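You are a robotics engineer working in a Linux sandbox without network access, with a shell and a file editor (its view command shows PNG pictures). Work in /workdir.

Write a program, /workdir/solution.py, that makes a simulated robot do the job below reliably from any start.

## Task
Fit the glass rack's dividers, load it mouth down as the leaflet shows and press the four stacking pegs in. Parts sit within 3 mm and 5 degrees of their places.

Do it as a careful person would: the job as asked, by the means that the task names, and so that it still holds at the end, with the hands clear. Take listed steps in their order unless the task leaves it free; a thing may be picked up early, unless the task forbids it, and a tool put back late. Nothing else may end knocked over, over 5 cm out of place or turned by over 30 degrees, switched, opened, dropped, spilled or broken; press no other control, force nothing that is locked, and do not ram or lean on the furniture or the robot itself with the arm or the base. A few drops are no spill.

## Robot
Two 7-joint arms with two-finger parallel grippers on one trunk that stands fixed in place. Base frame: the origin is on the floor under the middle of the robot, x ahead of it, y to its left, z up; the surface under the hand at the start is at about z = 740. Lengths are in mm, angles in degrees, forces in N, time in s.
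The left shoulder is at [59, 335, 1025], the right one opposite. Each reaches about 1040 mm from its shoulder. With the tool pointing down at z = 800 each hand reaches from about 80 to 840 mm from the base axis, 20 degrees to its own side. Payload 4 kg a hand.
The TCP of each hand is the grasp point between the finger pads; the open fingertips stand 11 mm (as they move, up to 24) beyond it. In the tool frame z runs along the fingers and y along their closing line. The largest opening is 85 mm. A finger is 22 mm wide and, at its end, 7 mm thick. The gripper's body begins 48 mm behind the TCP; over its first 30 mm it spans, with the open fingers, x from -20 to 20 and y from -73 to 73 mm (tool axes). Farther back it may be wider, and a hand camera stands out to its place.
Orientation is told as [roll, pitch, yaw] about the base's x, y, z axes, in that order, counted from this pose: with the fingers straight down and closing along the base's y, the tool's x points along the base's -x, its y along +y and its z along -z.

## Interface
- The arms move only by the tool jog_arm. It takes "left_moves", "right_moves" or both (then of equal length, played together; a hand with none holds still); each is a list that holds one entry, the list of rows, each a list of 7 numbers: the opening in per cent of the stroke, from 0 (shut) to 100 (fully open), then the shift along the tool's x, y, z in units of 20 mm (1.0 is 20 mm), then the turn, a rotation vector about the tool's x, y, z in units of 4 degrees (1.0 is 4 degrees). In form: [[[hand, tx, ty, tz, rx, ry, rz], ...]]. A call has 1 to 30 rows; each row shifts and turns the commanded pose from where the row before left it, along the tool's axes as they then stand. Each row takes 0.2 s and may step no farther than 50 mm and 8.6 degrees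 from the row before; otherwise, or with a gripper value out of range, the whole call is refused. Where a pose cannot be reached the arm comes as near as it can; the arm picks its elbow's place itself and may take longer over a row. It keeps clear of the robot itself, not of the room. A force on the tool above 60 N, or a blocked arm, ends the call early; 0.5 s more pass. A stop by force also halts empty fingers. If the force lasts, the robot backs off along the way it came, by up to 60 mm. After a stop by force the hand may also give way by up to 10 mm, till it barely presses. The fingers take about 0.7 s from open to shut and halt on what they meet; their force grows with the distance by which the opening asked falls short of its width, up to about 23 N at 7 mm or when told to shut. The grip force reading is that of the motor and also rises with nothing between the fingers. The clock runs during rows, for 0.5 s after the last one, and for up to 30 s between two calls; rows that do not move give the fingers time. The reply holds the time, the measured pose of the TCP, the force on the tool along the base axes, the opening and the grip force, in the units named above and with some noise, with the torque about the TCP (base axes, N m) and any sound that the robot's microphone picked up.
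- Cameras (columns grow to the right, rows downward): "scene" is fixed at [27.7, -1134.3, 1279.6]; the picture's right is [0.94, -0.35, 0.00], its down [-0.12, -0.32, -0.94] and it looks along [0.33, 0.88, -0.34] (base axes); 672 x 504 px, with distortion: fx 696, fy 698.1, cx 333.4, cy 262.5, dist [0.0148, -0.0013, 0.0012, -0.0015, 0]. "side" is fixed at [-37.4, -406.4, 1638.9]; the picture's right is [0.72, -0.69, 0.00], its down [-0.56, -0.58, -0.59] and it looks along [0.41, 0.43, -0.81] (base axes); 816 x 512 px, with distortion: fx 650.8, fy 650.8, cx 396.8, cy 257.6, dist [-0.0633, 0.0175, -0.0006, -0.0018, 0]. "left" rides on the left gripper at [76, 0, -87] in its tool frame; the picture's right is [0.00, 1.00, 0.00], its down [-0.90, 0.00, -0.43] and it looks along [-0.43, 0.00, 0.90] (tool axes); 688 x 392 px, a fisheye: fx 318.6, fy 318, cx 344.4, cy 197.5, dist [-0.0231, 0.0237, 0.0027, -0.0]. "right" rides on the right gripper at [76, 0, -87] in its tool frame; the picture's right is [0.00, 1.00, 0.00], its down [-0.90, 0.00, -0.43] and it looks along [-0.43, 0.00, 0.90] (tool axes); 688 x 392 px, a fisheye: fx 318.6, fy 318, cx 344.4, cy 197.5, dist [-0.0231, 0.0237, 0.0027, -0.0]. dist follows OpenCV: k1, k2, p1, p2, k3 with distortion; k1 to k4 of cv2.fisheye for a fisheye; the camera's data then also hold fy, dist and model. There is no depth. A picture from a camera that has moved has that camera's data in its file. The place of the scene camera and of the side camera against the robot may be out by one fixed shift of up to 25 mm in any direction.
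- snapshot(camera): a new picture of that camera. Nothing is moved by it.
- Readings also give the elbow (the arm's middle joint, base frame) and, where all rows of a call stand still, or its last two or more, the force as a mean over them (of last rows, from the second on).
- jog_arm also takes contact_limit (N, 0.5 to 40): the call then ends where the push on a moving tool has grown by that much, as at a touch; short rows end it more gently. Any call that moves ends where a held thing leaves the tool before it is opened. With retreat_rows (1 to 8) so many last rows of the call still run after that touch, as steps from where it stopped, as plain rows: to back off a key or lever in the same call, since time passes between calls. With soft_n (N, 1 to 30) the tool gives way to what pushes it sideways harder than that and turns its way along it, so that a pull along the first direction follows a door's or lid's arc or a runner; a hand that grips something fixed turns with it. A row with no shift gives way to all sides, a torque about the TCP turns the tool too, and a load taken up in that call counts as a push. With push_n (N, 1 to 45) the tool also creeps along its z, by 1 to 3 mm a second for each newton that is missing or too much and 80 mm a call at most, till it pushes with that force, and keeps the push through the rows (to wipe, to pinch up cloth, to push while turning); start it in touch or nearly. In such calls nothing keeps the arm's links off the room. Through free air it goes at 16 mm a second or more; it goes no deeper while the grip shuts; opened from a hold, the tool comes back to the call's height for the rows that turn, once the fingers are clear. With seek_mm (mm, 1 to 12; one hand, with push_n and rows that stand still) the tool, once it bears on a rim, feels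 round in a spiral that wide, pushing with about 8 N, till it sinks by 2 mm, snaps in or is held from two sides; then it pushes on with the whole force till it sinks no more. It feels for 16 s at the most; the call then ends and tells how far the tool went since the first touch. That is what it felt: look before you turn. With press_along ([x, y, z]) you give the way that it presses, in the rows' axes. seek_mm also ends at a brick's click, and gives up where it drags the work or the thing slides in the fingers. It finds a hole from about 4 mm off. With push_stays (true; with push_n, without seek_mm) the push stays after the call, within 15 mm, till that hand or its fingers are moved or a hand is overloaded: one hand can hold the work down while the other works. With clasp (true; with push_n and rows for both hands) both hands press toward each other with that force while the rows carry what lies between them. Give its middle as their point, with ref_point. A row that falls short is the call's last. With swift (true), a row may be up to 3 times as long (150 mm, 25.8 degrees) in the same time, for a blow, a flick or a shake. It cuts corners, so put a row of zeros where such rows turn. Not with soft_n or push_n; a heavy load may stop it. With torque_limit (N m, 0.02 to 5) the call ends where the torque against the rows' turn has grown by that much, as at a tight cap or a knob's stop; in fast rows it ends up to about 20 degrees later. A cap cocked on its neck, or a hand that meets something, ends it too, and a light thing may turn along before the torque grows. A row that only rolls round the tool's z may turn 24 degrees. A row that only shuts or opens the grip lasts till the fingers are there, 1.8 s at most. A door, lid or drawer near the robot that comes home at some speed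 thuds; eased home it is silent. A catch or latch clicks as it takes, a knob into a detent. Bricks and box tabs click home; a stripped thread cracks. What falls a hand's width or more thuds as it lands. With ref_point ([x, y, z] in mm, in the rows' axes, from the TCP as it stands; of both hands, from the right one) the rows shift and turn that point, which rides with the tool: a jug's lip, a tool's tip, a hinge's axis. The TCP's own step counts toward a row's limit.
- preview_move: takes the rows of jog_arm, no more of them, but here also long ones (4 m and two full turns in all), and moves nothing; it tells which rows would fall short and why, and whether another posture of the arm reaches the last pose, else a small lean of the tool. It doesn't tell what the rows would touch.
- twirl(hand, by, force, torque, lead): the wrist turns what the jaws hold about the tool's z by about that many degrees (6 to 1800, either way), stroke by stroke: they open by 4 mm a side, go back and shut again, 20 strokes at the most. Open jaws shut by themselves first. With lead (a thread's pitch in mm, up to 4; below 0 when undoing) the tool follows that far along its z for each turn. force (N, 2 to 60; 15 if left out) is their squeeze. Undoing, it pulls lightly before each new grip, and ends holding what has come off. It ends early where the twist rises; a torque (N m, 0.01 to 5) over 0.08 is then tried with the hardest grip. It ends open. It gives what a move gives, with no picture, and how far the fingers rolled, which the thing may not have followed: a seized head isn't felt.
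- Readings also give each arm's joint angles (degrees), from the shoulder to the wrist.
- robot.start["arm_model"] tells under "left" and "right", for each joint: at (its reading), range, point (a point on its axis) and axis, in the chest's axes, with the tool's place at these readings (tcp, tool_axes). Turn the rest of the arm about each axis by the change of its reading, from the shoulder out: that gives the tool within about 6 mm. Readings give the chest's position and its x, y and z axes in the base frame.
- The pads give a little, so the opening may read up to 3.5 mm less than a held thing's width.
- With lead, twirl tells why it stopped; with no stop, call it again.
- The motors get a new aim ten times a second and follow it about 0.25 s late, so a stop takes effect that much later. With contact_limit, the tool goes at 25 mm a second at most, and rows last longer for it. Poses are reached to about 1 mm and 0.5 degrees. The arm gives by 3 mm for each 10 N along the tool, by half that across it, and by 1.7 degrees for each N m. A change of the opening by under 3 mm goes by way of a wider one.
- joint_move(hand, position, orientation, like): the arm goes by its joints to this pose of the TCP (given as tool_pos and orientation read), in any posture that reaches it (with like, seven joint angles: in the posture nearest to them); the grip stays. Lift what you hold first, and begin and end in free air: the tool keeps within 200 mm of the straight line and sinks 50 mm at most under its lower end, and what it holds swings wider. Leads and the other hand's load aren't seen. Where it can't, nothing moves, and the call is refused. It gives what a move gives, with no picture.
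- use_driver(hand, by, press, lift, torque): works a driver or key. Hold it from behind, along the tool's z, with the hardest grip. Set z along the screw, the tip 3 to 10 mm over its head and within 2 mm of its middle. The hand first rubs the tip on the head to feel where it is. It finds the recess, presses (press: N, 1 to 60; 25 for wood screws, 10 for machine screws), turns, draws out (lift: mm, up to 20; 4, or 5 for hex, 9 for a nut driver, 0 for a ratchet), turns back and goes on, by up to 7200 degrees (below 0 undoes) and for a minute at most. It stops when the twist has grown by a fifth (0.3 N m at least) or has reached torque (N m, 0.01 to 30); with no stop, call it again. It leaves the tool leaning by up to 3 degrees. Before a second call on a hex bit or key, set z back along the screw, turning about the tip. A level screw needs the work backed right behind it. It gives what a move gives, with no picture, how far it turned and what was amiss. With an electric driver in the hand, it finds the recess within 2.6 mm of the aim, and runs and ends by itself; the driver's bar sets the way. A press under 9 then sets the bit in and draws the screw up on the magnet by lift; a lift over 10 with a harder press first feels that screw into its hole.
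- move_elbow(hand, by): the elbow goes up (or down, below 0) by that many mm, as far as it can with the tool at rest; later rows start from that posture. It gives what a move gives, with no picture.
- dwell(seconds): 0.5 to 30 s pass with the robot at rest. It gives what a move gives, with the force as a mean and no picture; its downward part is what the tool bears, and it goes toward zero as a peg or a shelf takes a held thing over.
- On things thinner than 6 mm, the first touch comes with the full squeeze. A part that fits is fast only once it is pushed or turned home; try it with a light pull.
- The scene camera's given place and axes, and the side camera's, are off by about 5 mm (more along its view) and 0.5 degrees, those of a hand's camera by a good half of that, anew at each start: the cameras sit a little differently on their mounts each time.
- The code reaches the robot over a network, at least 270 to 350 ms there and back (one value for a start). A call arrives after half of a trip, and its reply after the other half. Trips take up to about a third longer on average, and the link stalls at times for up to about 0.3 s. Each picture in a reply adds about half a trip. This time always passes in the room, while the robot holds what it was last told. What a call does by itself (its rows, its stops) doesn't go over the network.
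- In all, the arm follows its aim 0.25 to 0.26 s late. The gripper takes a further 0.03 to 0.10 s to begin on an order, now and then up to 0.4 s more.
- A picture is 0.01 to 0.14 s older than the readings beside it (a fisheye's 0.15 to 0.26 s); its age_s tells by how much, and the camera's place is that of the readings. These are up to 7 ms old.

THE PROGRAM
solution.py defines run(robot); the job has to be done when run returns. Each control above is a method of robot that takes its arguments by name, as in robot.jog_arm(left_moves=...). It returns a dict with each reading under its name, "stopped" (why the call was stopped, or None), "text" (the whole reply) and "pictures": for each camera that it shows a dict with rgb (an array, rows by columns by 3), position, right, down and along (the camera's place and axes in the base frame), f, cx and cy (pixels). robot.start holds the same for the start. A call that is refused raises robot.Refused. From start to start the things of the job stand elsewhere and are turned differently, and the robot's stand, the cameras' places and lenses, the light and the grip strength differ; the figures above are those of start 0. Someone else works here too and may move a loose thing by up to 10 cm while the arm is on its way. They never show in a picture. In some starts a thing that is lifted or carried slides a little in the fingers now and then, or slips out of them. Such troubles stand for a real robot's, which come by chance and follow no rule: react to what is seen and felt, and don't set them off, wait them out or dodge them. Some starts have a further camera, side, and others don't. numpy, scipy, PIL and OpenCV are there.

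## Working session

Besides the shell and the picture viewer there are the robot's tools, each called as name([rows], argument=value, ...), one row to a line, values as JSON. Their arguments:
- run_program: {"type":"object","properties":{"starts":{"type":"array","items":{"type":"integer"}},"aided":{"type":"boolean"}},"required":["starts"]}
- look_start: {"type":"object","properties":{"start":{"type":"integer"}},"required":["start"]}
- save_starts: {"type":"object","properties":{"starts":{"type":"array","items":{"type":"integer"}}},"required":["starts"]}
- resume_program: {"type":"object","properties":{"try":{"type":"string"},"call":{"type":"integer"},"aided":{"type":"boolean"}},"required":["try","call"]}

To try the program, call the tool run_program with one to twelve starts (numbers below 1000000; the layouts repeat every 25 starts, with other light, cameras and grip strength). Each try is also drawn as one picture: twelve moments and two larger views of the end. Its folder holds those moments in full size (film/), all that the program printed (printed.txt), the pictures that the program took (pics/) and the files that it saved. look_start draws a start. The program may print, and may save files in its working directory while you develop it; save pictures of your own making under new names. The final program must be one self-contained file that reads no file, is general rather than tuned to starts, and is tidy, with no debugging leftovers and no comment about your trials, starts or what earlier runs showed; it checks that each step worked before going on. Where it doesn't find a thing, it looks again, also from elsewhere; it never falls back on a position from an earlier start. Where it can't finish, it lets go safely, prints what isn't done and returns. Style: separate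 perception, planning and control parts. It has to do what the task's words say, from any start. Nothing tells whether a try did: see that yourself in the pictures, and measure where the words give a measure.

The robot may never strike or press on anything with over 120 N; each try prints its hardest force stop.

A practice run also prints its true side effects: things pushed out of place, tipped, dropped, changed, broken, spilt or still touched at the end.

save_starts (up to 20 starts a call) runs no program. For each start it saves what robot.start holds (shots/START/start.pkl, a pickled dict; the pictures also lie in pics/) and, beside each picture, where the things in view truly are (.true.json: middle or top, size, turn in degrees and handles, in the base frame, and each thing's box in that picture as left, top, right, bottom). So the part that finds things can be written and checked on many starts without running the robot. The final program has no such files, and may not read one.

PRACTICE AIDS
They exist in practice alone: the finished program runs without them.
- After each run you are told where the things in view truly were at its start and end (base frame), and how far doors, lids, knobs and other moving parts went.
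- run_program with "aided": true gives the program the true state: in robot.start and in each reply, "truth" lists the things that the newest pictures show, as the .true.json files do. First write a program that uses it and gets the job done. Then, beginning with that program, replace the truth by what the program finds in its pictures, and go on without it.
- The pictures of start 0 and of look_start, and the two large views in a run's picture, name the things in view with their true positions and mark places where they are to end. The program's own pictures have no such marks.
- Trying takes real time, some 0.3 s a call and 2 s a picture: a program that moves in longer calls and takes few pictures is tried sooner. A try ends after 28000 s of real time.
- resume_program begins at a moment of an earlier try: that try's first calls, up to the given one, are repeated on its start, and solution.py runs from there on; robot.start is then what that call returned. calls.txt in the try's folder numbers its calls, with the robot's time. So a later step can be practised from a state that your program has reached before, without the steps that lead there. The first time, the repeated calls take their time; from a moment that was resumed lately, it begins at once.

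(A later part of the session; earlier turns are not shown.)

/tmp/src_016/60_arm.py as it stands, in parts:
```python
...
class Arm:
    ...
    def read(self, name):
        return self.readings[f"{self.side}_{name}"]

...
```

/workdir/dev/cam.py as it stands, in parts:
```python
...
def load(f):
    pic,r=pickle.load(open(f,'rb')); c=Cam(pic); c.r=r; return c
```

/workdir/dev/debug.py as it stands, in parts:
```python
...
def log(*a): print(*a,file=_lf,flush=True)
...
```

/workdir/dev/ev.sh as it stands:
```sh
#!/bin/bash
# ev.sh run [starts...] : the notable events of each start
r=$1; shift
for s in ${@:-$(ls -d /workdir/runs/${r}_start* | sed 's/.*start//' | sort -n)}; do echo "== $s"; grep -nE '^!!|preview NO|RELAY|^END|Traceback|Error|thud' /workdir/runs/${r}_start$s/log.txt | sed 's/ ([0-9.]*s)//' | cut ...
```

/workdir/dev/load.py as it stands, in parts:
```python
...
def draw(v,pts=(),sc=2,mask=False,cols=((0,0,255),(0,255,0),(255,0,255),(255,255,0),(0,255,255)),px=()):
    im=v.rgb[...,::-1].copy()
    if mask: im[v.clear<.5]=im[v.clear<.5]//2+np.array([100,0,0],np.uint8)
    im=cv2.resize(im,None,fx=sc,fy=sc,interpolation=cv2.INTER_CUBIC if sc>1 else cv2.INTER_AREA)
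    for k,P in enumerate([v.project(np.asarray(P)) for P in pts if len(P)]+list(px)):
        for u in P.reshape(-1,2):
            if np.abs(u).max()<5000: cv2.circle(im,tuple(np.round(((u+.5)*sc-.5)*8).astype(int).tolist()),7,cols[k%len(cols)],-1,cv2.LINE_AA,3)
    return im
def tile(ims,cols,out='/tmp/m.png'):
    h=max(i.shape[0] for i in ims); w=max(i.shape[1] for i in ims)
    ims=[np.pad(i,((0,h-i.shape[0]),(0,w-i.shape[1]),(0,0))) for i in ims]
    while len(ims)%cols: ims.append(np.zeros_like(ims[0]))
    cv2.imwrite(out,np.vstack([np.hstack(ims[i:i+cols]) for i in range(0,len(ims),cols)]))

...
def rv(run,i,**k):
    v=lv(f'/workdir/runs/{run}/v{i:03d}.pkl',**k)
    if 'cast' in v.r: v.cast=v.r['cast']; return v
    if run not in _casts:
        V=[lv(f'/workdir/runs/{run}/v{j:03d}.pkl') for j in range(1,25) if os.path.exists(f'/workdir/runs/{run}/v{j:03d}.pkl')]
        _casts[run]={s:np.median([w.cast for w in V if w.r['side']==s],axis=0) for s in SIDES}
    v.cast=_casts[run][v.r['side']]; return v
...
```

```bash
cd /workdir; W=170 N=40 dev/ev.sh 019 38 | grep -vE "no route|untwist|preview"; sed -n 44,135p runs/019_start38/log.txt | grep -v "look v" | cut -c1-190
```

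```text
== 38
56:!! SETBACK in put_in : the blue divider slipped out of the fingers
70:!! TUMBLED blue [553.1 377.6 757.6] ax[-89.   2.  45.] x[  2. 100.  -0.] fit 0.92
71:!! EXAMINED [641.2 406.7 771.3] t0 f0.90 | [553.1 377.6 757.6] t63 f0.93
87:!! SETBACK in put_in : the blue divider slipped out of the fingers
104:!! TUMBLED blue [641.1 406.5 771.5] ax[ -0.   0. 100.] x[  2. 100.  -0.] fit 0.80
105:!! EXAMINED [552.9 377.4 757.8] t63 f0.87 | [641.1 406.5 771.5] t0 f0.80
135:!! SHOVES 4 ('left', array([554.5, 496.3, 770.3]), array([554.5, 441.3, 770.3]))
141:!! SETBACK in choose_fetch : no blue divider was found where a hand can take it
153:!! TUMBLED blue [552.5 350.4 757.9] ax[-89.   3.  45.] x[  3. 100.  -0.] fit 0.94
154:!! EXAMINED [552.5 350.4 757.9] t63 f0.94
156:!! LOST peg [621.8 245.8 767.8]
157:!! LOST peg [444.8 338.2 771.7]
158:!! LOST peg [528.8 255.1 767.8]
159:!! FOUND peg [443.6 319.9 771.7] tilt 0 fit 0.95
160:!! FOUND peg [611.9 221.6 749.8] tilt 88 fit 0.68
161:!! FOUND peg [515.8 225.7 749.9] tilt 92 fit 0.72
162:!! SHOVES 0 []
163:!! SETBACK in choose_fetch : no blue divider was found where a hand can take it
176:!! TUMBLED blue [552.4 350.2 757.8] ax[-89.   3.  45.] x[  3. 100.  -0.] fit 0.85
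177:!! EXAMINED [552.4 350.3 757.8] t63 f0.86
179:!! SHOVES 0 []
180:!! SETBACK in choose_fetch : no blue divider was found where a hand can take it
194:!! TUMBLED blue [552.5 350.3 757.7] ax[-89.   3.  45.] x[  3. 100.  -0.] fit 0.92
195:!! EXAMINED [552.5 350.3 757.7] t63 f0.92
197:!! SHOVES 0 []
198:!! SETBACK in choose_fetch : no blue divider was found where a hand can take it
212:!! TUMBLED blue [552.6 350.7 757.8] ax[-89.   3.  45.] x[  3. 100.  -1.] fit 0.94
213:!! EXAMINED [552.6 350.7 757.8] t63 f0.94
215:!! SHOVES 0 []
216:!! SETBACK in choose_fetch : no blue divider was found where a hand can take it
PLAN left blue at [531.  408.7 771.6] tilt 0 cost 7.6 skew 0 open 24 tool [530.9 398.8 796.9] [-0.2  0.1 89. ] end [562.5  83.9 798.4] [ 0.  -0.  88.4] (0.7s)
     #62 l t114.5 n16 [533.2 400.4 886.4] e [ 2.1  1.3 -0.6] [ 0.  0. 89.] F [0.  0.4 0. ] w 24.2    
  recheck b[ 0.1  0.4 -0.3]:0.90 b[-0.2 -0.1 -0.3]:1.00 y[-0.4 -0.1 -0.4]:0.94 y[-0.1 -0.2 -0.3]:0.91 p[-0.5 -0.2  0. ]:1.00 (0.2s)
     #64 l t116.6 n3 [529.8 397.9 839.1] e [-1.  -1.   0.4] [-0.  0. 89.] F [0.7 0.9 0.4] w 24.2    
     #66 l t118.5 n2 [531.4 400.5 838.4] e [-0.3  0.8 -0.3] [-0.  1. 89.] F [-0.8 -0.1  0.3] w 24.2    
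     #67 l t119.8 n2 [531.2 398.8 839.7] e [-0.   0.2  0.6] [-0.  0. 89.] F [0.1 0.1 0.1] w 24.2    
     #68 l t122.6 n10 [530.8 398.4 795.7] e [-0.1 -0.4 -0.8] [-0. -0. 89.] F [ 0.5 -0.6  0.5] w 24.2  {'contact_limit': 4.0}  
     #69 l t124.1 n2 [531.  398.6 796. ] e [ 0.2 -0.1 -0.2] [ 0.  0. 89.] F [0.1 1.2 0. ] w 2.7    
HELD blue w 2.7 in hand [-9.9  0.  51.5] ax[  -1    0 -100] yaw180.0 (1.0s)
     #72 l t128.3 n22 [552.4 276.1 870. ] e [-10.1 192.5   0.5] [ 0.  0. 89.] F [ 1.2 -1.9 -0.3] w 0.1   stopped in row 11 (left hand): the held thing left the tool; the commanded pose is no
!! SETBACK in put_in : the blue divider slipped out of the fingers
     #73 l t129.7 n2 [552.6 278.4 870.1] e [0.2 2.3 0.1] [ 0.  0. 89.] F [-1.2 -0.6 -0.3] w 10.0    
     #74 l t131.2 n3 [553.3 280.1 899.4] e [ 0.7  1.7 -0.6] [ 0.  0. 89.] F [ 0.  -0.6  0.6] w 10.0    
     #76 r t135.5 n15 [ 443.7 -419.2 1032.1] e [-1.3 -0.8  2.1] [-0.  0. -0.] F [-0.8  0.6  0.7] w 85.5    
     #78 l t138.9 n11 [523.  335.6 957.1] e [-1.3  0.5  0.8] [-13.  -7. 120.] F [-0.4 -0.3 -0.2] w 85.2    
  rack [529.6  95.1] -1.47 share 0.94 (0.0s)
  stray blue [552.4 365.3 770. ] (0.0s)
     #81 l t141.8 n5 [523.4 415.2 915.8] e [-1.4  2.  -0.5] [-13.  -7. 120.] F [-0.4 -0.1  0.2] w 85.2    
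     #84 l t146.5 n14 [552.5 300.8 912.5] e [ 0.1 -0.2 -0. ] [30.  0. 90.] F [-1.3  0.1  0. ] w 85.2    
     #87 l t151.5 n16 [497.3 334.1 913.2] e [0.6 0.9 0.7] [ 15. -26.  30.] F [-0.5  1.2  0.2] w 85.2    
!! TUMBLED blue [553.1 377.6 757.6] ax[-89.   2.  45.] x[  2. 100.  -0.] fit 0.92 (1.7s)
!! EXAMINED [641.2 406.7 771.3] t0 f0.90 | [553.1 377.6 757.6] t63 f0.93 (3.0s)
  recheck b[ 0.4  0.3 -0.2]:0.89 y[0.1 0.2 0.2]:0.89 y[ 0.3  0.3 -0. ]:0.96 p[ 0.2  0.3 -0.1]:0.89 p[0.3 0.2 0.2]:0.99 p[-0.5  0.   0.2]:0.90 b[ 0.  0. -0.]:0.93 (0.5s)
     #90 r t163.7 n26 [319.8 -17.9 960.5] e [ 0.7 -0.1  0.8] [ 21. -36. -60.] F [ 0.1 -0.1  0.3] w 85.5 TW[ -50.  -18. -101.  137.   -7.    1.   70.]   
PLAN left blue at [641.6 407.  771.1] tilt 0 cost 15.9 skew 0 open 24 tool [641.2 397.1 796.5] [-0.3 -0.3 88.8] end [496.6  85.7 798.4] [ 0.  -0.  88.4] (6.1s)
     #93 l t168.9 n16 [640.5 396.5 886.7] e [-0.3 -1.1  0.1] [-0. -0. 89.] F [ 0.5 -0.1 -0.4] w 23.9    
  recheck b[-0.2 -0.3  0.3]:1.00 y[-0.5 -0.2 -0.1]:0.90 b[-0.2 -0.3  0.1]:0.87 (0.1s)
     #95 l t171.0 n3 [641.5 396.  838.7] e [ 0.7 -1.  -0.2] [-0. -0. 89.] F [-0.7 -0.2 -0.7] w 23.9    
     #97 l t172.9 n2 [641.8 398.  839.2] e [1.3 0.3 0.1] [-0. -0. 89.] F [0.1 0.4 0.7] w 23.9    
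     #98 l t174.1 n2 [640.4 396.9 839.5] e [0.3 0.  0.6] [-0. -0. 89.] F [-0.5 -0.2 -0.6] w 23.9    
     #99 l t177.0 n10 [641.3 397.1 795.7] e [ 0.4  0.3 -0.9] [-1. -0. 89.] F [ 0.2 -0.1  0.1] w 23.9  {'contact_limit': 4.0}  
     #100 l t178.6 n2 [640.9 397.2 796. ] e [-0.2  0.3 -0.2] [-1. -0. 89.] F [-0.5  0.2  0.9] w 2.8    
HELD blue w 2.8 in hand [-9.9 -0.  51.4] ax[   1    0 -100] yaw-0.0 (6.5s)
     #103 r t181.6 n5 [384.6 -19.4 961. ] e [-0.2 -0.1  1.3] [ 21. -36. -60.] F [0.5 0.4 0.2] w 85.5 TW[ -84.  -14. -126.  133.   -0.   -2.   73.]   
     #105 l t184.3 n23 [618.3 379.9 857.4] e [ 55.9 295.3 -12. ] [-1. -1. 89.] F [ 1.3 -1.3  2.8] w 0.1   stopped in row 7 (left hand): the held thing left the tool; the commanded pose is no
!! SETBACK in put_in : the blue divider slipped out of the fingers
     #106 l t185.7 n2 [618.  381.2 855.5] e [-0.3  1.3 -1.9] [-1. -0. 89.] F [-0.6 -0.4  0.1] w 10.0    
     #107 l t187.4 n4 [619.  382.6 899.2] e [ 1.   1.4 -0.8] [-1. -0. 89.] F [-0.2 -0.3 -0.2] w 10.0    
     #109 l t191.8 n16 [ 442.6  481.  1030.5] e [-2.4 -0.7  0.5] [0. 0. 0.] F [ 0.2  0.  -0.5] w 10.0    
!! untwist left -> [ 445.3  481.7 1029.9] [ -66.   54. -103.   89.   53.  101.  149.] (0.0s)
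     #112 r t203.4 n18 [ 444.9 -417.7 1032.7] e [-0.1  0.6  2.7] [ 0. -0.  0.] F [ 0.2  0.8 -0.4] w 85.5 TW[-147.  -26. -108.   93.  155.  -79.   42.]   
!! untwist right -> [ 445.  -418.5 1030. ] [-63.  39. -87.  93.  39.  86. 153.] (0.0s)
     #115 l t216.3 n10 [615.1 389.6 964.1] e [-2.2  0.2  0.6] [ 0. -0.  0.] F [0.9 0.4 0.7] w 85.4    
  stray blue [643.5 404.4 770. ] (0.0s)
     #118 l t220.8 n13 [651.9 418.3 926.6] e [0.6 0.5 1. ] [ 0.  0. 60.] F [ 0.   1.  -0.4] w 85.4    
     #121 l t225.9 n16 [579.6 403.8 912.9] e [ 0.4 -0.6  0.4] [  0. -30.  -0.] F [ 0.5 -0.1  0.5] w 85.4    
     #124 l t233.9 n30 [648.  424.1 923. ] e [0.9 0.4 0. ] [-11.   3. 212.] F [-0.2 -0.6  0.8] w 85.4    
     #125 l t236.6 n9 [655.7 426.6 924.8] e [-0.5  0.3  0.5] [-13.   7. 240.] F [ 0.1  0.8 -0.2] w 85.4    
!! TUMBLED blue [641.1 406.5 771.5] ax[ -0.   0. 100.] x[  2. 100.  -0.] fit 0.80 (1.7s)
!! EXAMINED [552.9 377.4 757.8] t63 f0.87 | [641.1 406.5 771.5] t0 f0.80 (2.9s)
  recheck y[-0.6 -0.1 -0.2]:0.89 y[ 0.1 -0.   0.6]:0.88 p[-0.3 -0.6  0.3]:0.93 p[-0.  -0.2  0.1]:0.86 b[ 0.  -0.1  0.2]:0.91 b[-0.  0.  0.]:0.80 (0.5s)
     #128 r t248.8 n26 [319.4 -17.  960.2] e [0.5 0.6 0.5] [ 21. -36. -60.] F [-0.6  0.2 -0.7] w 85.5 TW[ -51.  -18. -101.  137.   18.    0.   44.]   
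PLAN left blue at [641.1 406.5 771.5] tilt 0 cost 18.5 skew 0 open 24 tool [641.  406.6 796.8] [-0.2 -0.3 88.9] end [496.6  95.9 798.4] [ 0.  -0.  88.5] (6.2s)
     #131 l t255.7 n25 [641.5 407.3 886.7] e [ 1.   0.5 -0.2] [-0. -0. 89.] F [-0.5 -0.4 -0.2] w 24.0    
  recheck y[-0.2  0.2 -0.6]:0.89 b[ 0.2  0.6 -0.2]:1.00 (0.1s)
     #133 l t257.8 n3 [642.  407.4 837.9] e [ 1.   0.  -0.7] [-0. -0. 89.] F [-0.1 -0.5  0.5] w 24.0    
     #135 l t259.7 n2 [640.8 407.5 839.1] e [ 0.7  0.2 -0.1] [-0. -0. 89.] F [-0.6  0.2  0.5] w 24.0    
     #136 l t262.6 n10 [640.6 407.4 796.9] e [0.  0.4 0.1] [ 0. -1. 89.] F [-0.2  0.   0.3] w 24.0  {'contact_limit': 4.0}  
     #137 l t264.2 n2 [640.5 407.3 797.1] e [-0.1  0.1  0.2] [ 0. -1. 89.] F [-0.3  0.   0.4] w 2.9    
HELD blue w 2.9 in hand [ 0.3  0.1 52.7] ax[   0    0 -100] yaw-180.0 (6.5s)
     #140 l t270.7 n22 [495.9  97.  872. ] e [-0.6  1.   1.3] [ 0. -0. 88.] F [-0.6  0.5 -0.5] w 2.9    
  rack [529.9  94.8] -1.57 share 0.88 (0.0s)
  INHAND blue [ 0.5 -0.2 52.1] ax[  -1    0 -100] yaw-179.8 fit 0.87 (0.1s)
  slid 0.8 (0.2s)
     #143 l t273.2 n2 [496.5  95.8 864.4] e [-0.2  0.   0.4] [ 4.  0. 89.] F [-0.4 -0.1  0.2] w 2.9    
     #144 l t277.3 n16 [496.2  94.6 834.4] e [-0.6 -1.3  0.3] [ 0. -0. 88.] F [ 0.5 -2.1 -1. ] w 2.9  {'contact_limit': 10.0}  
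     #145 l t279.6 n7 [496.7  98.1 807.5] e [-0.4  1.4  0.6] [ 1.  0. 89.] F [ 0.2 -1.8 -0.1] w 2.9  {'contact_limit': 10.0}  
     #146 l t281.3 n4 [496.8  95.7 799. ] e [-0.2  0.6  5.2] [ 0.  0. 89.] F [-0.7 -0.6  1. ] w 2.9  {'contact_limit': 10.0} stopped in row 4 (left hand): the force on the tool changed by as
     #147 l t282.8 n2 [496.8  95.7 799. ] e [0. 0. 0.] [ 0.  0. 89.] F [ 0.6 -0.3  0.5] w 14.1    
     #148 l t285.4 n9 [497.5  94.9 889.1] e [ 0.7 -0.8  0.1] [ 0. -0. 89.] F [-0.3  0.1  1.2] w 14.1    
  rack [529.9  95.1] -1.56 share 0.92 (0.0s)
MEASURE blue [-33.   0.] err [0.7 0.8 0.4] fit 0.88 d [ 0.4 -0.6  0.8] (0.1s)
     #152 r t292.8 n24 [ 443.6 -418.4 1028.5] e [-1.4 -0.1 -1.5] [ 0. -0. -0.] F [-0.3 -0.3 -0.2] w 85.5    
!! SHOVES 4 ('left', array([554.5, 496.3, 770.3]), array([554.5, 441.3, 770.3])) (0.3s)
```

View /workdir/runs/019_start38/film.png

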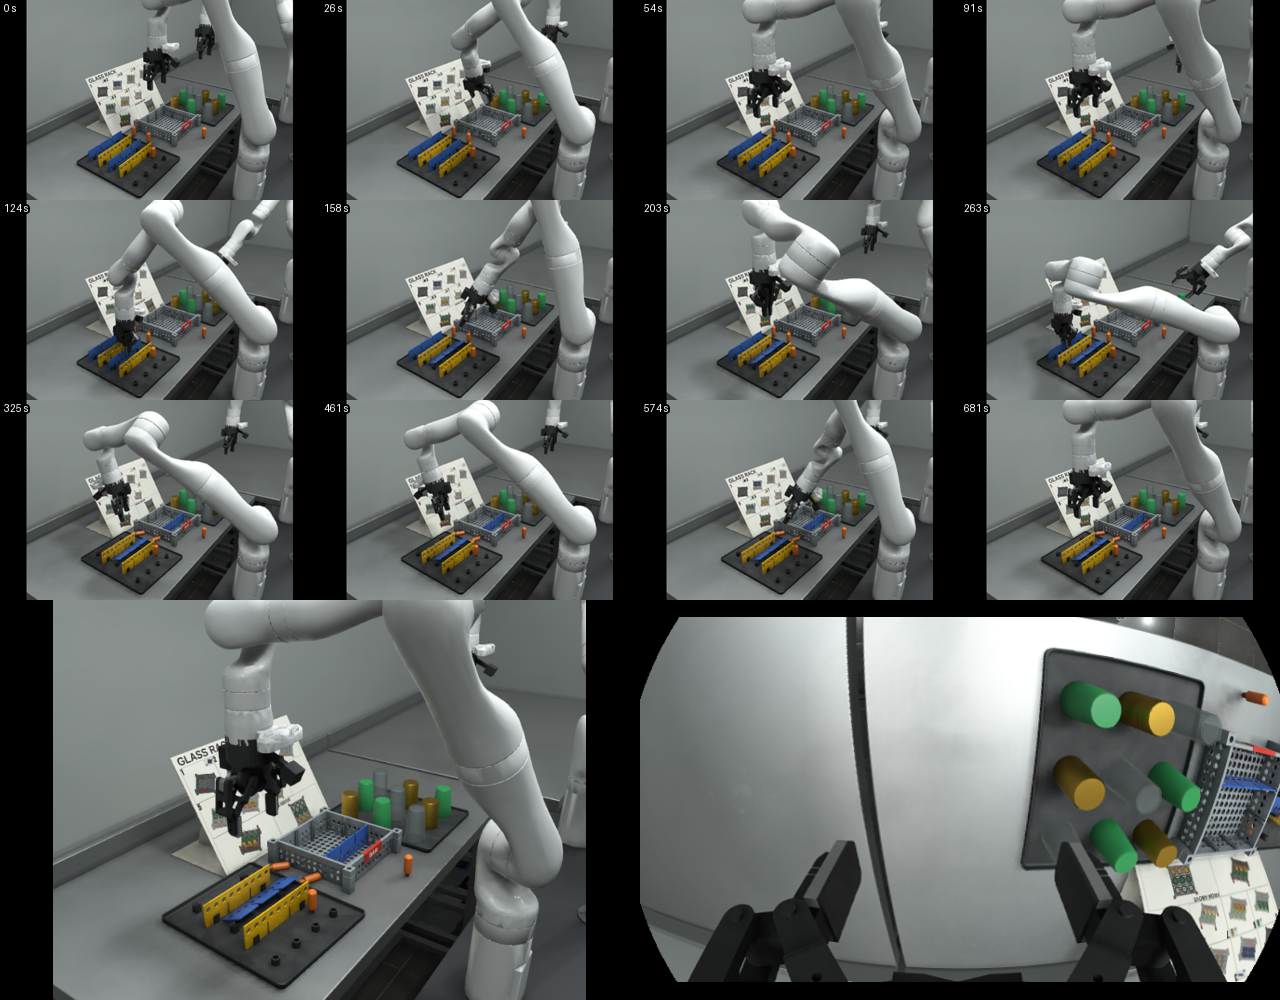

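```bash
cd /workdir; for s in 182 37 39; do echo == $s; awk '/FORCED/{f=1} f' runs/019_start$s/log.txt | grep -nE '^!!|RELAY|^PLAN|^END|^MEASURE peg' | grep -vE "no route|untwist|preview" | sed 's/ ([0-9.]*s)//; s/ x\[[^]]*\]//; s/ tool .*//; s/  */ /g' | cut -c1-130 | head -42; done
```

```text
== 182
1:!! FORCED DROP row 8 [574.7 -80.4 855.6]
3:!! SETBACK in put_in : the stacking peg slipped out of the fingers
17:!! TUMBLED peg [578.1 -65.2 750.8] ax[-30. -96. 1.] fit 0.88
18:!! EXAMINED [303.9 166.9 767.4] t0 f0.72 | [517.6 366.9 771.5] t0 f0.72 | [578.3 -65.6 749.4] t90 f0.64
22:PLAN right peg at [578.3 -65.7 749.5] tilt 91 cost 153.1 skew 0 open 25
49:MEASURE peg [ 108. -108.] err [0.6 1.5 0.2] fit 0.98 d [-0.3 -0.6 1.5]
51:PLAN left peg at [303.9 166.9 767.4] tilt 0 cost 14.7 skew 0 open 40
64:!! FORCED DROP row 5 [350.9 147.5 837.2]
66:!! SETBACK in put_in : the stacking peg slipped out of the fingers
80:!! TUMBLED peg [296.1 37.4 899. ] ax[ 54. -68. 50.] fit 0.00
81:!! EXAMINED [517.6 366.9 771.5] t0 f0.72
97:!! TUMBLED peg [349.1 -54.2 769.4] ax[ 5. 67. 75.] fit 0.53
98:!! EXAMINED [517.6 366.9 771.5] t0 f0.72
105:PLAN left peg at [517.6 366.9 771.5] tilt 0 cost 6.1 skew 0 open 40
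128:MEASURE peg [108. 108.] err [0.6 0.9 0.2] fit 0.91 d [ 0.2 -0.6 0.9]
146:!! TUMBLED peg [877.9 46.8 872.5] ax[-26. -75. 61.] fit 0.00
147:!! EXAMINED 
202:!! SETBACK in choose_fetch : no stacking peg was found where a hand can take it
213:!! TUMBLED peg [352.6 -60. 775.6] ax[ 13. 34. -93.] fit 0.45
214:!! EXAMINED 
230:!! TUMBLED peg [217.7 286.8 882.1] ax[-54. 80. -24.] fit 0.00
231:!! EXAMINED 
262:!! TUMBLED peg [203. 324.1 895.6] ax[97. 15. 20.] fit 0.00
263:!! EXAMINED 
285:!! SETBACK in choose_fetch : no stacking peg was found where a hand can take it
300:!! TUMBLED peg [352.5 -69.4 793.2] ax[ 43. -90. -8.] fit 0.15
301:!! EXAMINED 
317:!! TUMBLED peg [205.4 289.5 884.8] ax[ 57. -79. 22.] fit 0.00
318:!! EXAMINED 
350:!! TUMBLED peg [197.6 365.1 903.2] ax[-33. -70. 64.] fit 0.00
351:!! EXAMINED 
373:!! SETBACK in choose_fetch : no stacking peg was found where a hand can take it
389:!! TUMBLED peg [348.4 -59.7 787.1] ax[-37. 80. 47.] fit 0.23
390:!! EXAMINED 
402:!! TUMBLED peg [346. -61.6 795.1] ax[ 25. -31. -92.] fit 0.44
403:!! EXAMINED 
414:!! TUMBLED peg [197.2 191.5 892.4] ax[-88. -42. -20.] fit 0.00
415:!! EXAMINED 
461:!! SETBACK in choose_fetch : no stacking peg was found where a hand can take it
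477:!! TUMBLED peg [347.2 -57.3 791.4] ax[ 1. 2. 100.] fit 0.68
478:!! EXAMINED 
490:!! TUMBLED peg [347.6 -56. 789.2] ax[ 18. -28. 94.] fit 0.72
== 37
1:!! FORCED DROP row 9 [268.6 124.7 848.8]
3:!! SETBACK in put_in : the stacking peg slipped out of the fingers
20:!! TUMBLED peg [ 564. -103.3 815.3] ax[ 2. -2. 100.] fit 0.95
21:!! EXAMINED [678.8 316. 767.4] t0 f0.93 | [489.8 445.9 767.4] t0 f0.61
40:!! TUMBLED peg [454.9 -86.6 778.6] ax[-37. -2. 93.] fit 0.74
41:!! EXAMINED [678.8 316. 767.4] t0 f0.93 | [489.8 445.9 767.4] t0 f0.61
44:PLAN left peg at [678.8 316. 767.4] tilt 0 cost -1.0 skew 0 open 40
69:MEASURE peg [-108. 108.] err [0.3 1.8 0.2] fit 0.86 d [ 0.2 -0.3 1.8]
73:PLAN left peg at [489.8 445.9 767.4] tilt 0 cost 3.2 skew 0 open 40
102:MEASURE peg [ 108. -108.] err [0.5 2.2 0.7] fit 0.91 d [-0.3 -0.4 2.2]
120:!! TUMBLED peg [453.2 -85.8 800.2] ax[-64. -10. 76.] fit 0.31
121:!! EXAMINED 
140:!! TUMBLED peg [ 563.8 -103.2 815.8] ax[ 2. -1. 100.] fit 0.95
141:!! EXAMINED 
143:!! FOUND peg [126.3 -30.9 750.4] tilt 94 fit 0.51
148:PLAN left peg at [126.3 -30.9 750.4] tilt 94 cost 56.3 skew 0 open 40
152:!! LOST peg [126.3 -30.9 750.4]
153:!! SETBACK in fetch : the stacking peg or its neighbours are not where they were
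171:!! TUMBLED peg [464.3 -86.1 787.9] ax[-34. -1. 94.] fit 0.53
172:!! EXAMINED 
193:!! TUMBLED peg [456.5 -85. 792.1] ax[-58. -4. 82.] fit 0.49
194:!! EXAMINED 
236:!! SETBACK in choose_fetch : no stacking peg was found where a hand can take it
273:!! TUMBLED peg [455.2 -87.9 790.9] ax[ 43. 30. -85.] fit 0.29
274:!! EXAMINED 
285:!! TUMBLED peg [448.9 -82.8 775.6] ax[99. 2. 10.] fit 0.15
286:!! EXAMINED 
316:!! SETBACK in choose_fetch : no stacking peg was found where a hand can take it
379:!! SETBACK in choose_fetch : no stacking peg was found where a hand can take it
400:!! TUMBLED peg [797.2 80.8 768.8] ax[ 62. 22. -76.] fit 0.00
401:!! EXAMINED 
452:!! SETBACK in choose_fetch : no stacking peg was found where a hand can take it
470:!! TUMBLED peg [504.7 -74.1 782.1] ax[ 3. -5. 100.] fit 0.85
471:!! EXAMINED 
486:!! TUMBLED peg [453.7 -86.3 770.7] ax[-26. -1. 97.] fit 0.00
487:!! EXAMINED 
511:!! TUMBLED peg [463.5 -79.3 776.3] ax[11. 36. 93.] fit 0.00
512:!! EXAMINED 
523:!! TUMBLED peg [449.6 -86.9 787.3] ax[-31. 16. 94.] fit 0.66
524:!! EXAMINED 
554:!! SETBACK in choose_fetch : no stacking peg was found where a hand can take it
570:!! TUMBLED peg [458.7 -84.7 790.7] ax[-20. -17. -96.] fit 0.47
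== 39
1:!! FORCED DROP row 11 [432.6 25.4 889.5]
3:!! SETBACK in put_in : the stacking peg slipped out of the fingers
14:!! TUMBLED peg [429.5 35.4 827.8] ax[-25. 1. 97.] fit 0.72
15:!! EXAMINED [357.6 184.1 771.5] t0 f0.78 | [376.6 450.2 767.4] t0 f0.51 | [611.6 268.2 771.5] t0 f0.73 | [429.5 35.4 827.7] t15
17:PLAN left peg at [429.5 35.4 827.7] tilt 15 cost 25.2 skew 0 open 40
42:MEASURE peg [-108. -108.] err [0.1 0.9 0.6] fit 0.71 d [-0.1 0.1 0.9]
47:PLAN left peg at [357.6 184.1 771.5] tilt 0 cost 2.0 skew 0 open 40
73:MEASURE peg [108. 108.] err [0.6 1.6 0.4] fit 0.95 d [-0.1 -0.6 1.6]
75:PLAN left peg at [611.6 268.2 771.5] tilt 0 cost 5.6 skew 0 open 40
85:!! FORCED DROP row 13 [402.8 100.7 860.5]
87:!! SETBACK in put_in : the stacking peg slipped out of the fingers
99:!! TUMBLED peg [408.1 85.9 760.5] ax[-19. -78. 59.] fit 0.83
100:!! EXAMINED [376.6 450.2 767.4] t0 f0.51 | [408.2 85.5 760.5] t53 f0.68
103:PLAN left peg at [376.6 450.2 767.4] tilt 0 cost 10.9 skew 0 open 40
128:MEASURE peg [ 108. -108.] err [0.1 0.7 0.2] fit 0.84 d [0.1 0. 0.7]
129:!! SHOVES 0 []
130:!! SETBACK in choose_fetch : no stacking peg was found where a hand can take it
141:!! TUMBLED peg [407.7 85.8 760.2] ax[-18. -78. 60.] fit 0.83
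142:!! EXAMINED [407.8 85.2 759.4] t53 f0.60
144:!! SHOVES 0 []
145:!! SETBACK in choose_fetch : no stacking peg was found where a hand can take it
160:!! TUMBLED peg [407.7 85.9 760.6] ax[-20. -76. 62.] fit 0.91
161:!! EXAMINED [407.5 85.3 759.4] t52 f0.66
163:!! SHOVES 0 []
164:!! SETBACK in choose_fetch : no stacking peg was found where a hand can take it
179:!! TUMBLED peg [407.8 85.8 760.4] ax[-19. -77. 61.] fit 0.87
180:!! EXAMINED [407.7 85.1 759.2] t53 f0.68
182:!! SHOVES 0 []
183:!! SETBACK in choose_fetch : no stacking peg was found where a hand can take it
198:!! TUMBLED peg [407.9 85.8 760. ] ax[-19. -78. 59.] fit 0.92
199:!! EXAMINED [407.7 85.3 759.2] t54 f0.65
201:!! SHOVES 0 []
202:!! SETBACK in choose_fetch : no stacking peg was found where a hand can take it
216:!! TUMBLED peg [407.8 85.9 760.4] ax[-18. -78. 60.] fit 0.88
217:!! EXAMINED [407.6 85.3 759.6] t54 f0.48
219:!! SHOVES 0 []
220:!! SETBACK in choose_fetch : no stacking peg was found where a hand can take it
234:!! TUMBLED peg [407.6 85.8 760.4] ax[-19. -78. 60.] fit 0.91
235:!! EXAMINED [407.3 85.4 759.6] t53 f0.54
237:!! SHOVES 0 []
238:!! SETBACK in choose_fetch : no stacking peg was found where a hand can take it
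253:!! TUMBLED peg [407.7 85.5 761.1] ax[-20. -77. 60.] fit 0.87
```

```bash
cd /workdir; python3 - <<'E'
import cv2,numpy as np
ims=[cv2.imread(f'runs/019_start{s}/film.png')[600:1000] for s in (182,39)]
cv2.imwrite('/tmp/m.png',np.vstack(ims))
E
grep -n "TUMBLED peg \[34[0-9]\|TUMBLED peg \[35" -B12 runs/019_start182/log.txt | grep -E "look v|TUMB" | tail -14 | cut -c1-120; grep -n "TUMBLED peg \[408.1" -B12 runs/019_start39/log.txt | grep "look v"
```

```text
1347-     look v324 left [365.5 -46.9 925.6] call 1197
1349-     look v325 left [ 351.3 -119.6  912.8] call 1200
1351-     look v326 left [415.7 -55.6 913.4] call 1203
1352:!! TUMBLED peg [348.6 -50.1 769.6] ax[  2. -98. -21.] x[ 99.   5. -10.] fit 0.22 (1.8s)
1388-     look v330 left [288.  -13.6 957.3] call 1238
1393-     look v331 left [375.4 -78.2 927.4] call 1243
1396-     look v332 left [393.7 -14.3 913.1] call 1247
1398-     look v333 left [386.5 -69.9 924.4] call 1250
1399:!! TUMBLED peg [349.5 -62.5 789.1] ax[ 32. -27.  91.] x[-62. -79.  -2.] fit 0.75 (1.7s)
1481-     look v352 left [340.  -44.1 963.3] call 1323
1485-     look v353 left [401.7 -94.1 916.2] call 1326
1487-     look v354 left [289.7 -67.  912.1] call 1329
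1490-     look v355 left [418.  -66.1 911.8] call 1333
1491:!! TUMBLED peg [346.  -59.1 776.1] ax[-14.  17. -97.] x[-94.  28.  19.] fit 0.74 (1.6s)
551-     look v117 left [361.7  70.6 964.1] call 520
555-     look v118 left [392.4  77.1 925.9] call 523
557-     look v119 left [386.5  70.1 923.5] call 526
559-     look v120 left [439.   26.4 913.3] call 529
```

View /tmp/m.png

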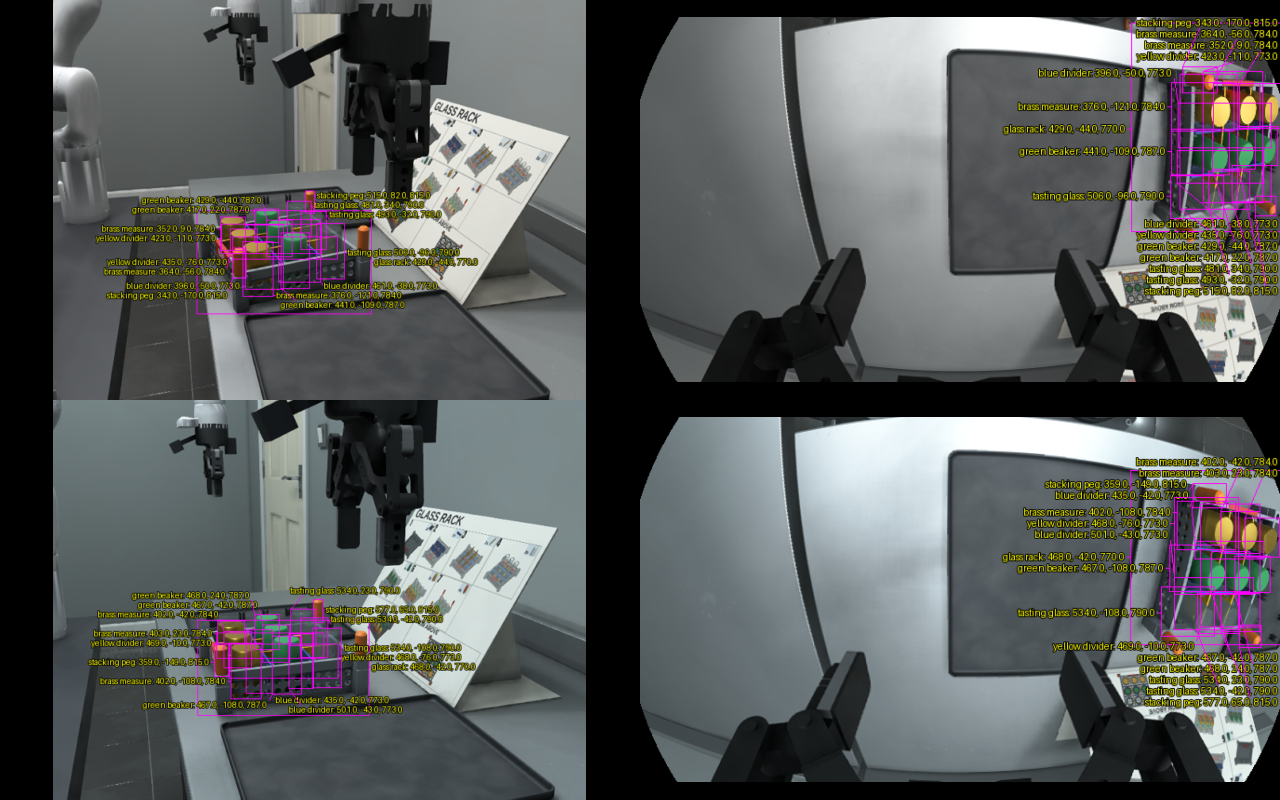

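```bash
cd /workdir; awk '/FORCED DROP row 5/{f=1} f' runs/019_start182/log.txt | grep -E "look v|stray" | head -24 | cut -c1-80 | tr '\n' ';'; cat > /tmp/a.py <<'E'
exec(open('/workdir/dev/load.py').read())
import re
L=open('/workdir/runs/019_start182/log.txt').read(); L=L[L.index('FORCED DROP row 5'):]
ids=[int(x) for x in re.findall(r'look v(\d+)',L)]
ims=[draw(rv('019_start182',i),sc=1) for i in (ids[0],ids[4],ids[8],ids[9])]+[draw(rv('019_start39',i),sc=1) for i in (118,120)]
tile(ims,2)
E
python3 /tmp/a.py
```

```text
     look v121 left [396.2 128.7 963.2] call 518;  stray peg [272.3 115.  770. ] (0.0s);     look v122 left [286.  122.9 924.6] call 521;     look v123 left [294.7 127.7 925.2] call 524;     look v124 left [304.8  59.5 913.3] call 527;     look v125 left [369.1 185.8 955.6] call 530;  stray peg None (0.0s);     look v126 left [339.7 -45.3 964.7] call 533;  stray peg [345.4 -61.9 770. ] (0.0s);     look v127 left [353.7 -48.8 925.5] call 536;     look v128 left [370.8 -62.9 925. ] call 539;     look v129 left [346.  -36.5 924.2] call 542;     look v130 left [559.8 237.7 963.4] call 545;  stray peg None (0.0s);     look v131 left [516.7 366.6 882.8] call 551;     look v132 left [517.8 366.1 835.4] call 553;     look v133 left [514.   81.4 865.2] call 559;     look v134 right [ 523.  -127.4  958.7] call 560;     look v135 left [515.5  79.9 925.7] call 566;     look v136 right [ 522.9 -127.3  959.1] call 567;     look v137 left [515.   82.6 963.7] call 572;  stray peg None (0.0s);     look v138 left [559.8 -42.2 961.8] call 575;  stray peg [799.3  -2.3 770. ] (0.0s);
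```

View /tmp/m.png

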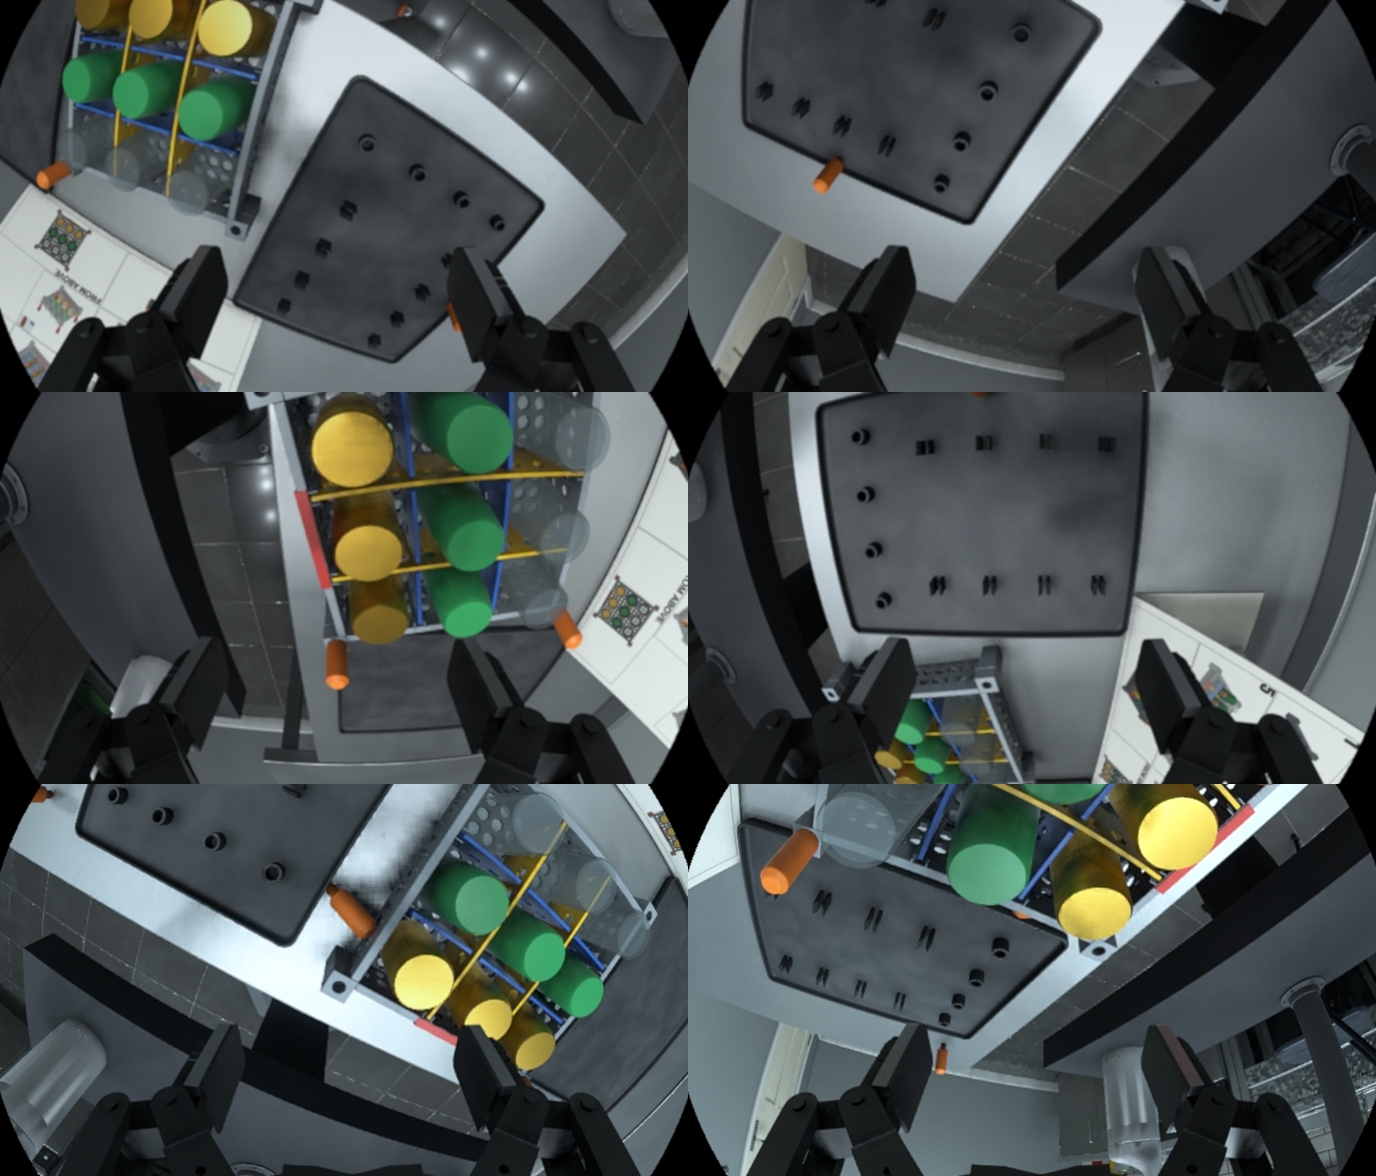

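```bash
cd /workdir; sed -n 135,142p runs/019_start38/log.txt | cut -c1-200; grep -h -A7 "SHOVES [1-9]" runs/01[4-6]_*/log.txt | grep contact_limit | cut -c1-130 | head -20; for r in runs/014_start*; do echo $r; grep -E "TUMBLED|SHOVES|END|RELAY" $r/log.txt | cut -c1-100 | uniq | head -8; done
```

```text
!! SHOVES 4 ('left', array([554.5, 496.3, 770.3]), array([554.5, 441.3, 770.3])) (0.3s)
     #155 l t298.8 n16 [554.9 495.3 859.5] e [ 0.4 -1.  -0.8] [-0. -0.  0.] F [-1.   0.3 -1.1] w 0.0    
     #156 l t300.4 n4 [554.1 496.6 812.2] e [-0.4  0.3 -0.1] [-0.  0. -0.] F [-0.9  0.8  0.2] w 0.0    
     #157 l t303.3 n10 [554.7 497.  769.8] e [-0.1  0.9 -0.6] [-0.  0. -0.] F [-0.4  0.   0.1] w 0.0  {'contact_limit': 4.0}  
     #158 l t306.0 n13 [554.8 464.  770.6] e [ 0.2 23.3 -0. ] [ 0. -0.  0.] F [-0.6  0.2  0.5] w 0.0  {'contact_limit': 5.0} stopped in row 9 (left hand): the force on the tool changed by as much as w
     #159 l t308.7 n9 [554.7 465.1 860.7] e [-0.1  1.1  0.1] [ 0. -0.  0.] F [0.5 1.2 0.7] w 0.0    
!! SETBACK in choose_fetch : no blue divider was found where a hand can take it
     #160 l t310.1 n2 [554.7 465.1 860.7] e [-0.1  0.7  0.1] [ 0. -0.  0.] F [-0.5  0.7  0. ] w 10.0    
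     #409 l t742.6 n10 [457.5 162.2 779.7] e [-1.   0.5  0.1] [-0.  0. 68.] F [-0.4  0.4  0. ] w 0.0  {'contact_limit': 4.0}  
     #410 l t746.0 n13 [510.1 143.5 779.4] e [ 0.3  2.9 -0.4] [ 1. -0. 68.] F [0.2 2.2 0. ] w 0.0  {'contact_limit': 5.0}  
runs/014_start0
!! TUMBLED peg [273.4 490.8 767.6] ax[  6.   1. 100.] x[-40.  91.   2.] fit 0.72 (1.6s)
!! TUMBLED blue [496.  209.1 778.8] ax[  1.   7. 100.] x[  2. 100.  -7.] fit 0.82 (2.1s)
END 4
runs/014_start2
!! TUMBLED blue [590.6 313.2 772. ] ax[ -0.   0. 100.] x[  -1. -100.    0.] fit 0.87 (2.0s)
!! TUMBLED blue [589.5 313.  771.3] ax[  5.   0. 100.] x[  1. 100.  -0.] fit 0.85 (2.0s)
!! TUMBLED blue [590.3 313.2 771.7] ax[  1.   1. 100.] x[  -1. -100.    1.] fit 0.86 (1.8s)
!! TUMBLED blue [715.6 117.9 806.8] ax[-78.  54.  31.] x[ 22.  71. -67.] fit 0.00 (0.8s)
!! TUMBLED blue [590.6 313.3 771.8] ax[  0.   0. 100.] x[  -1. -100.    0.] fit 0.84 (2.0s)
!! TUMBLED blue [589.8 313.2 771.5] ax[  4.  -0. 100.] x[  -1. -100.   -0.] fit 0.78 (1.1s)
!! TUMBLED blue [590.6 313.1 771.9] ax[  0.   0. 100.] x[  1. 100.  -0.] fit 0.79 (1.9s)
!! TUMBLED blue [590.4 313.5 771.8] ax[  1.   1. 100.] x[  1. 100.  -1.] fit 0.76 (1.8s)
runs/014_start3
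!! TUMBLED yellow [537.8 355.2 772.5] ax[ -0.   0. 100.] x[  -3. -100.    0.] fit 0.90 (1.6s)
END 4
runs/014_start5
!! TUMBLED blue [614.2 113.6 793. ] ax[85. 22. 48.] x[  4. -93.  36.] fit 0.95 (2.3s)
RELAY PLAN left blue at [614.2 113.6 793. ] tilt 61 cost 86.2 skew 0 open 75 tool [610.1  42.9 832.6
!! TUMBLED blue [587.  146.5 761.9] ax[-94. -33.  -3.] x[ 33. -93. -16.] fit 0.94 (2.2s)
RELAY PLAN left blue at [587.  146.5 762. ] tilt 92 cost 96.8 skew 0 open 65 tool [580.8 162.  783.6
!! TUMBLED blue [559.3 144.  761.3] ax[-100.   -6.   -2.] x[  6. -98. -17.] fit 0.95 (2.1s)
!! TUMBLED blue [559.5 143.9 761.5] ax[-100.   -6.    2.] x[-6. 98. 17.] fit 0.94 (2.3s)
RELAY PLAN left blue at [559.4 143.8 761.9] tilt 88 cost 72.7 skew 0 open 75 tool [563.2  87.4 765.8
!! TUMBLED yellow [620.7 151.3 760.2] ax[87.  3. 49.] x[   6. -100.   -5.] fit 0.95 (1.9s)
runs/014_start6
!! TUMBLED blue [629.6 344.  771.6] ax[ -0.   1. 100.] x[  -0. -100.    1.] fit 0.87 (2.0s)
!! TUMBLED blue [629.3 344.7 771.4] ax[ -0.   1. 100.] x[  -0. -100.    1.] fit 0.87 (1.8s)
!! TUMBLED yellow [556.9 308.8 758.9] ax[ 87. -14.  48.] x[-16. -99.  -0.] fit 0.91 (1.7s)
!! TUMBLED yellow [556.8 309.2 758.7] ax[ 87. -14.  48.] x[16. 99. -0.] fit 0.96 (1.7s)
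!! TUMBLED yellow [556.8 308.8 758.7] ax[ 87. -14.  48.] x[-16. -99.  -0.] fit 0.90 (1.8s)
!! TUMBLED yellow [556.8 309.1 759.1] ax[ 87. -14.  48.] x[16. 99. -0.] fit 0.90 (1.8s)
!! TUMBLED yellow [556.7 309.  758.9] ax[ 87. -14.  48.] x[16. 99. -0.] fit 0.90 (1.7s)
!! TUMBLED yellow [557.  308.8 758.9] ax[ 87. -14.  48.] x[-16. -99.   0.] fit 0.91 (1.8s)
runs/014_start7
!! TUMBLED blue [519.6 246.3 771.8] ax[ -0.  -0. 100.] x[  -0. -100.   -0.] fit 0.95 (2.0s)
!! TUMBLED blue [537.2 123.7 781. ] ax[ -0.  10. 100.] x[ 14. -99.  10.] fit 0.90 (2.2s)
!! TUMBLED blue [551.9 126.2 768.3] ax[85.  8. 51.] x[-4. 99. -9.] fit 0.96 (1.9s)
!! TUMBLED blue [551.8 126.1 768.7] ax[85.  8. 52.] x[  4. -99.   9.] fit 0.88 (2.2s)
!! TUMBLED blue [551.8 126.1 768.7] ax[85.  8. 52.] x[-4. 99. -9.] fit 0.91 (2.0s)
!! TUMBLED blue [551.9 126.2 768.4] ax[85.  8. 52.] x[-4. 99. -9.] fit 0.94 (2.1s)
!! TUMBLED blue [551.9 126.1 768.5] ax[85.  8. 52.] x[  4. -99.   9.] fit 0.94 (2.2s)
!! TUMBLED blue [551.9 126.1 768.7] ax[85.  8. 52.] x[  4. -99.   9.] fit 0.92 (2.2s)
runs/014_start8
!! TUMBLED blue [533.1 226.2 786.3] ax[100.  -9.  -3.] x[ -7. -91.  41.] fit 0.96 (2.1s)
RELAY PLAN left blue at [533.1 226.2 786.3] tilt 92 cost 80.8 skew 0 open 75 tool [535.3 249.9 790.3
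!! TUMBLED blue [587.3 313.1 776. ] ax[-41.   8.  91.] x[  3. 100.  -7.] fit 0.94 (2.2s)
!! TUMBLED yellow [542.5 329.8 760.2] ax[-94.  -2.  33.] x[   4. -100.    6.] fit 0.98 (1.8s)
RELAY PLAN left yellow at [542.5 329.8 760.2] tilt 70 cost 72.4 skew 0 open 75 tool [546.5 386.  774
END 4
runs/014_start9
!! TUMBLED blue [538.7 285.3 763.5] ax[-89.   4.  46.] x[  -1. -100.    6.] fit 0.96 (2.1s)
RELAY PLAN left blue at [538.7 285.2 763.4] tilt 62 cost 89.4 skew 0 open 75 tool [544.6 231.  778.8
!! TUMBLED blue [579.7 250.3 776.6] ax[-100.   -0.    2.] x[  1. -95.  32.] fit 0.97 (1.8s)
RELAY PLAN left blue at [579.7 250.3 776.6] tilt 89 cost 100.1 skew 0 open 75 tool [580.5 204.  811.
!! TUMBLED yellow [489.9 260.1 764. ] ax[-55. -82. -14.] x[-84.  54.   6.] fit 0.97 (2.1s)
RELAY PLAN left yellow at [489.9 260.1 764. ] tilt 98 cost 82.3 skew 0 open 75 tool [422.5 300.8 787
!! TUMBLED yellow [488.9 255.9 763.5] ax[-54. -82. -18.] x[ 84. -53.  -7.] fit 0.91 (2.0s)
!! TUMBLED yellow [488.8 255.8 763.3] ax[-54. -83. -17.] x[ 84. -53.  -7.] fit 0.97 (2.1s)
```

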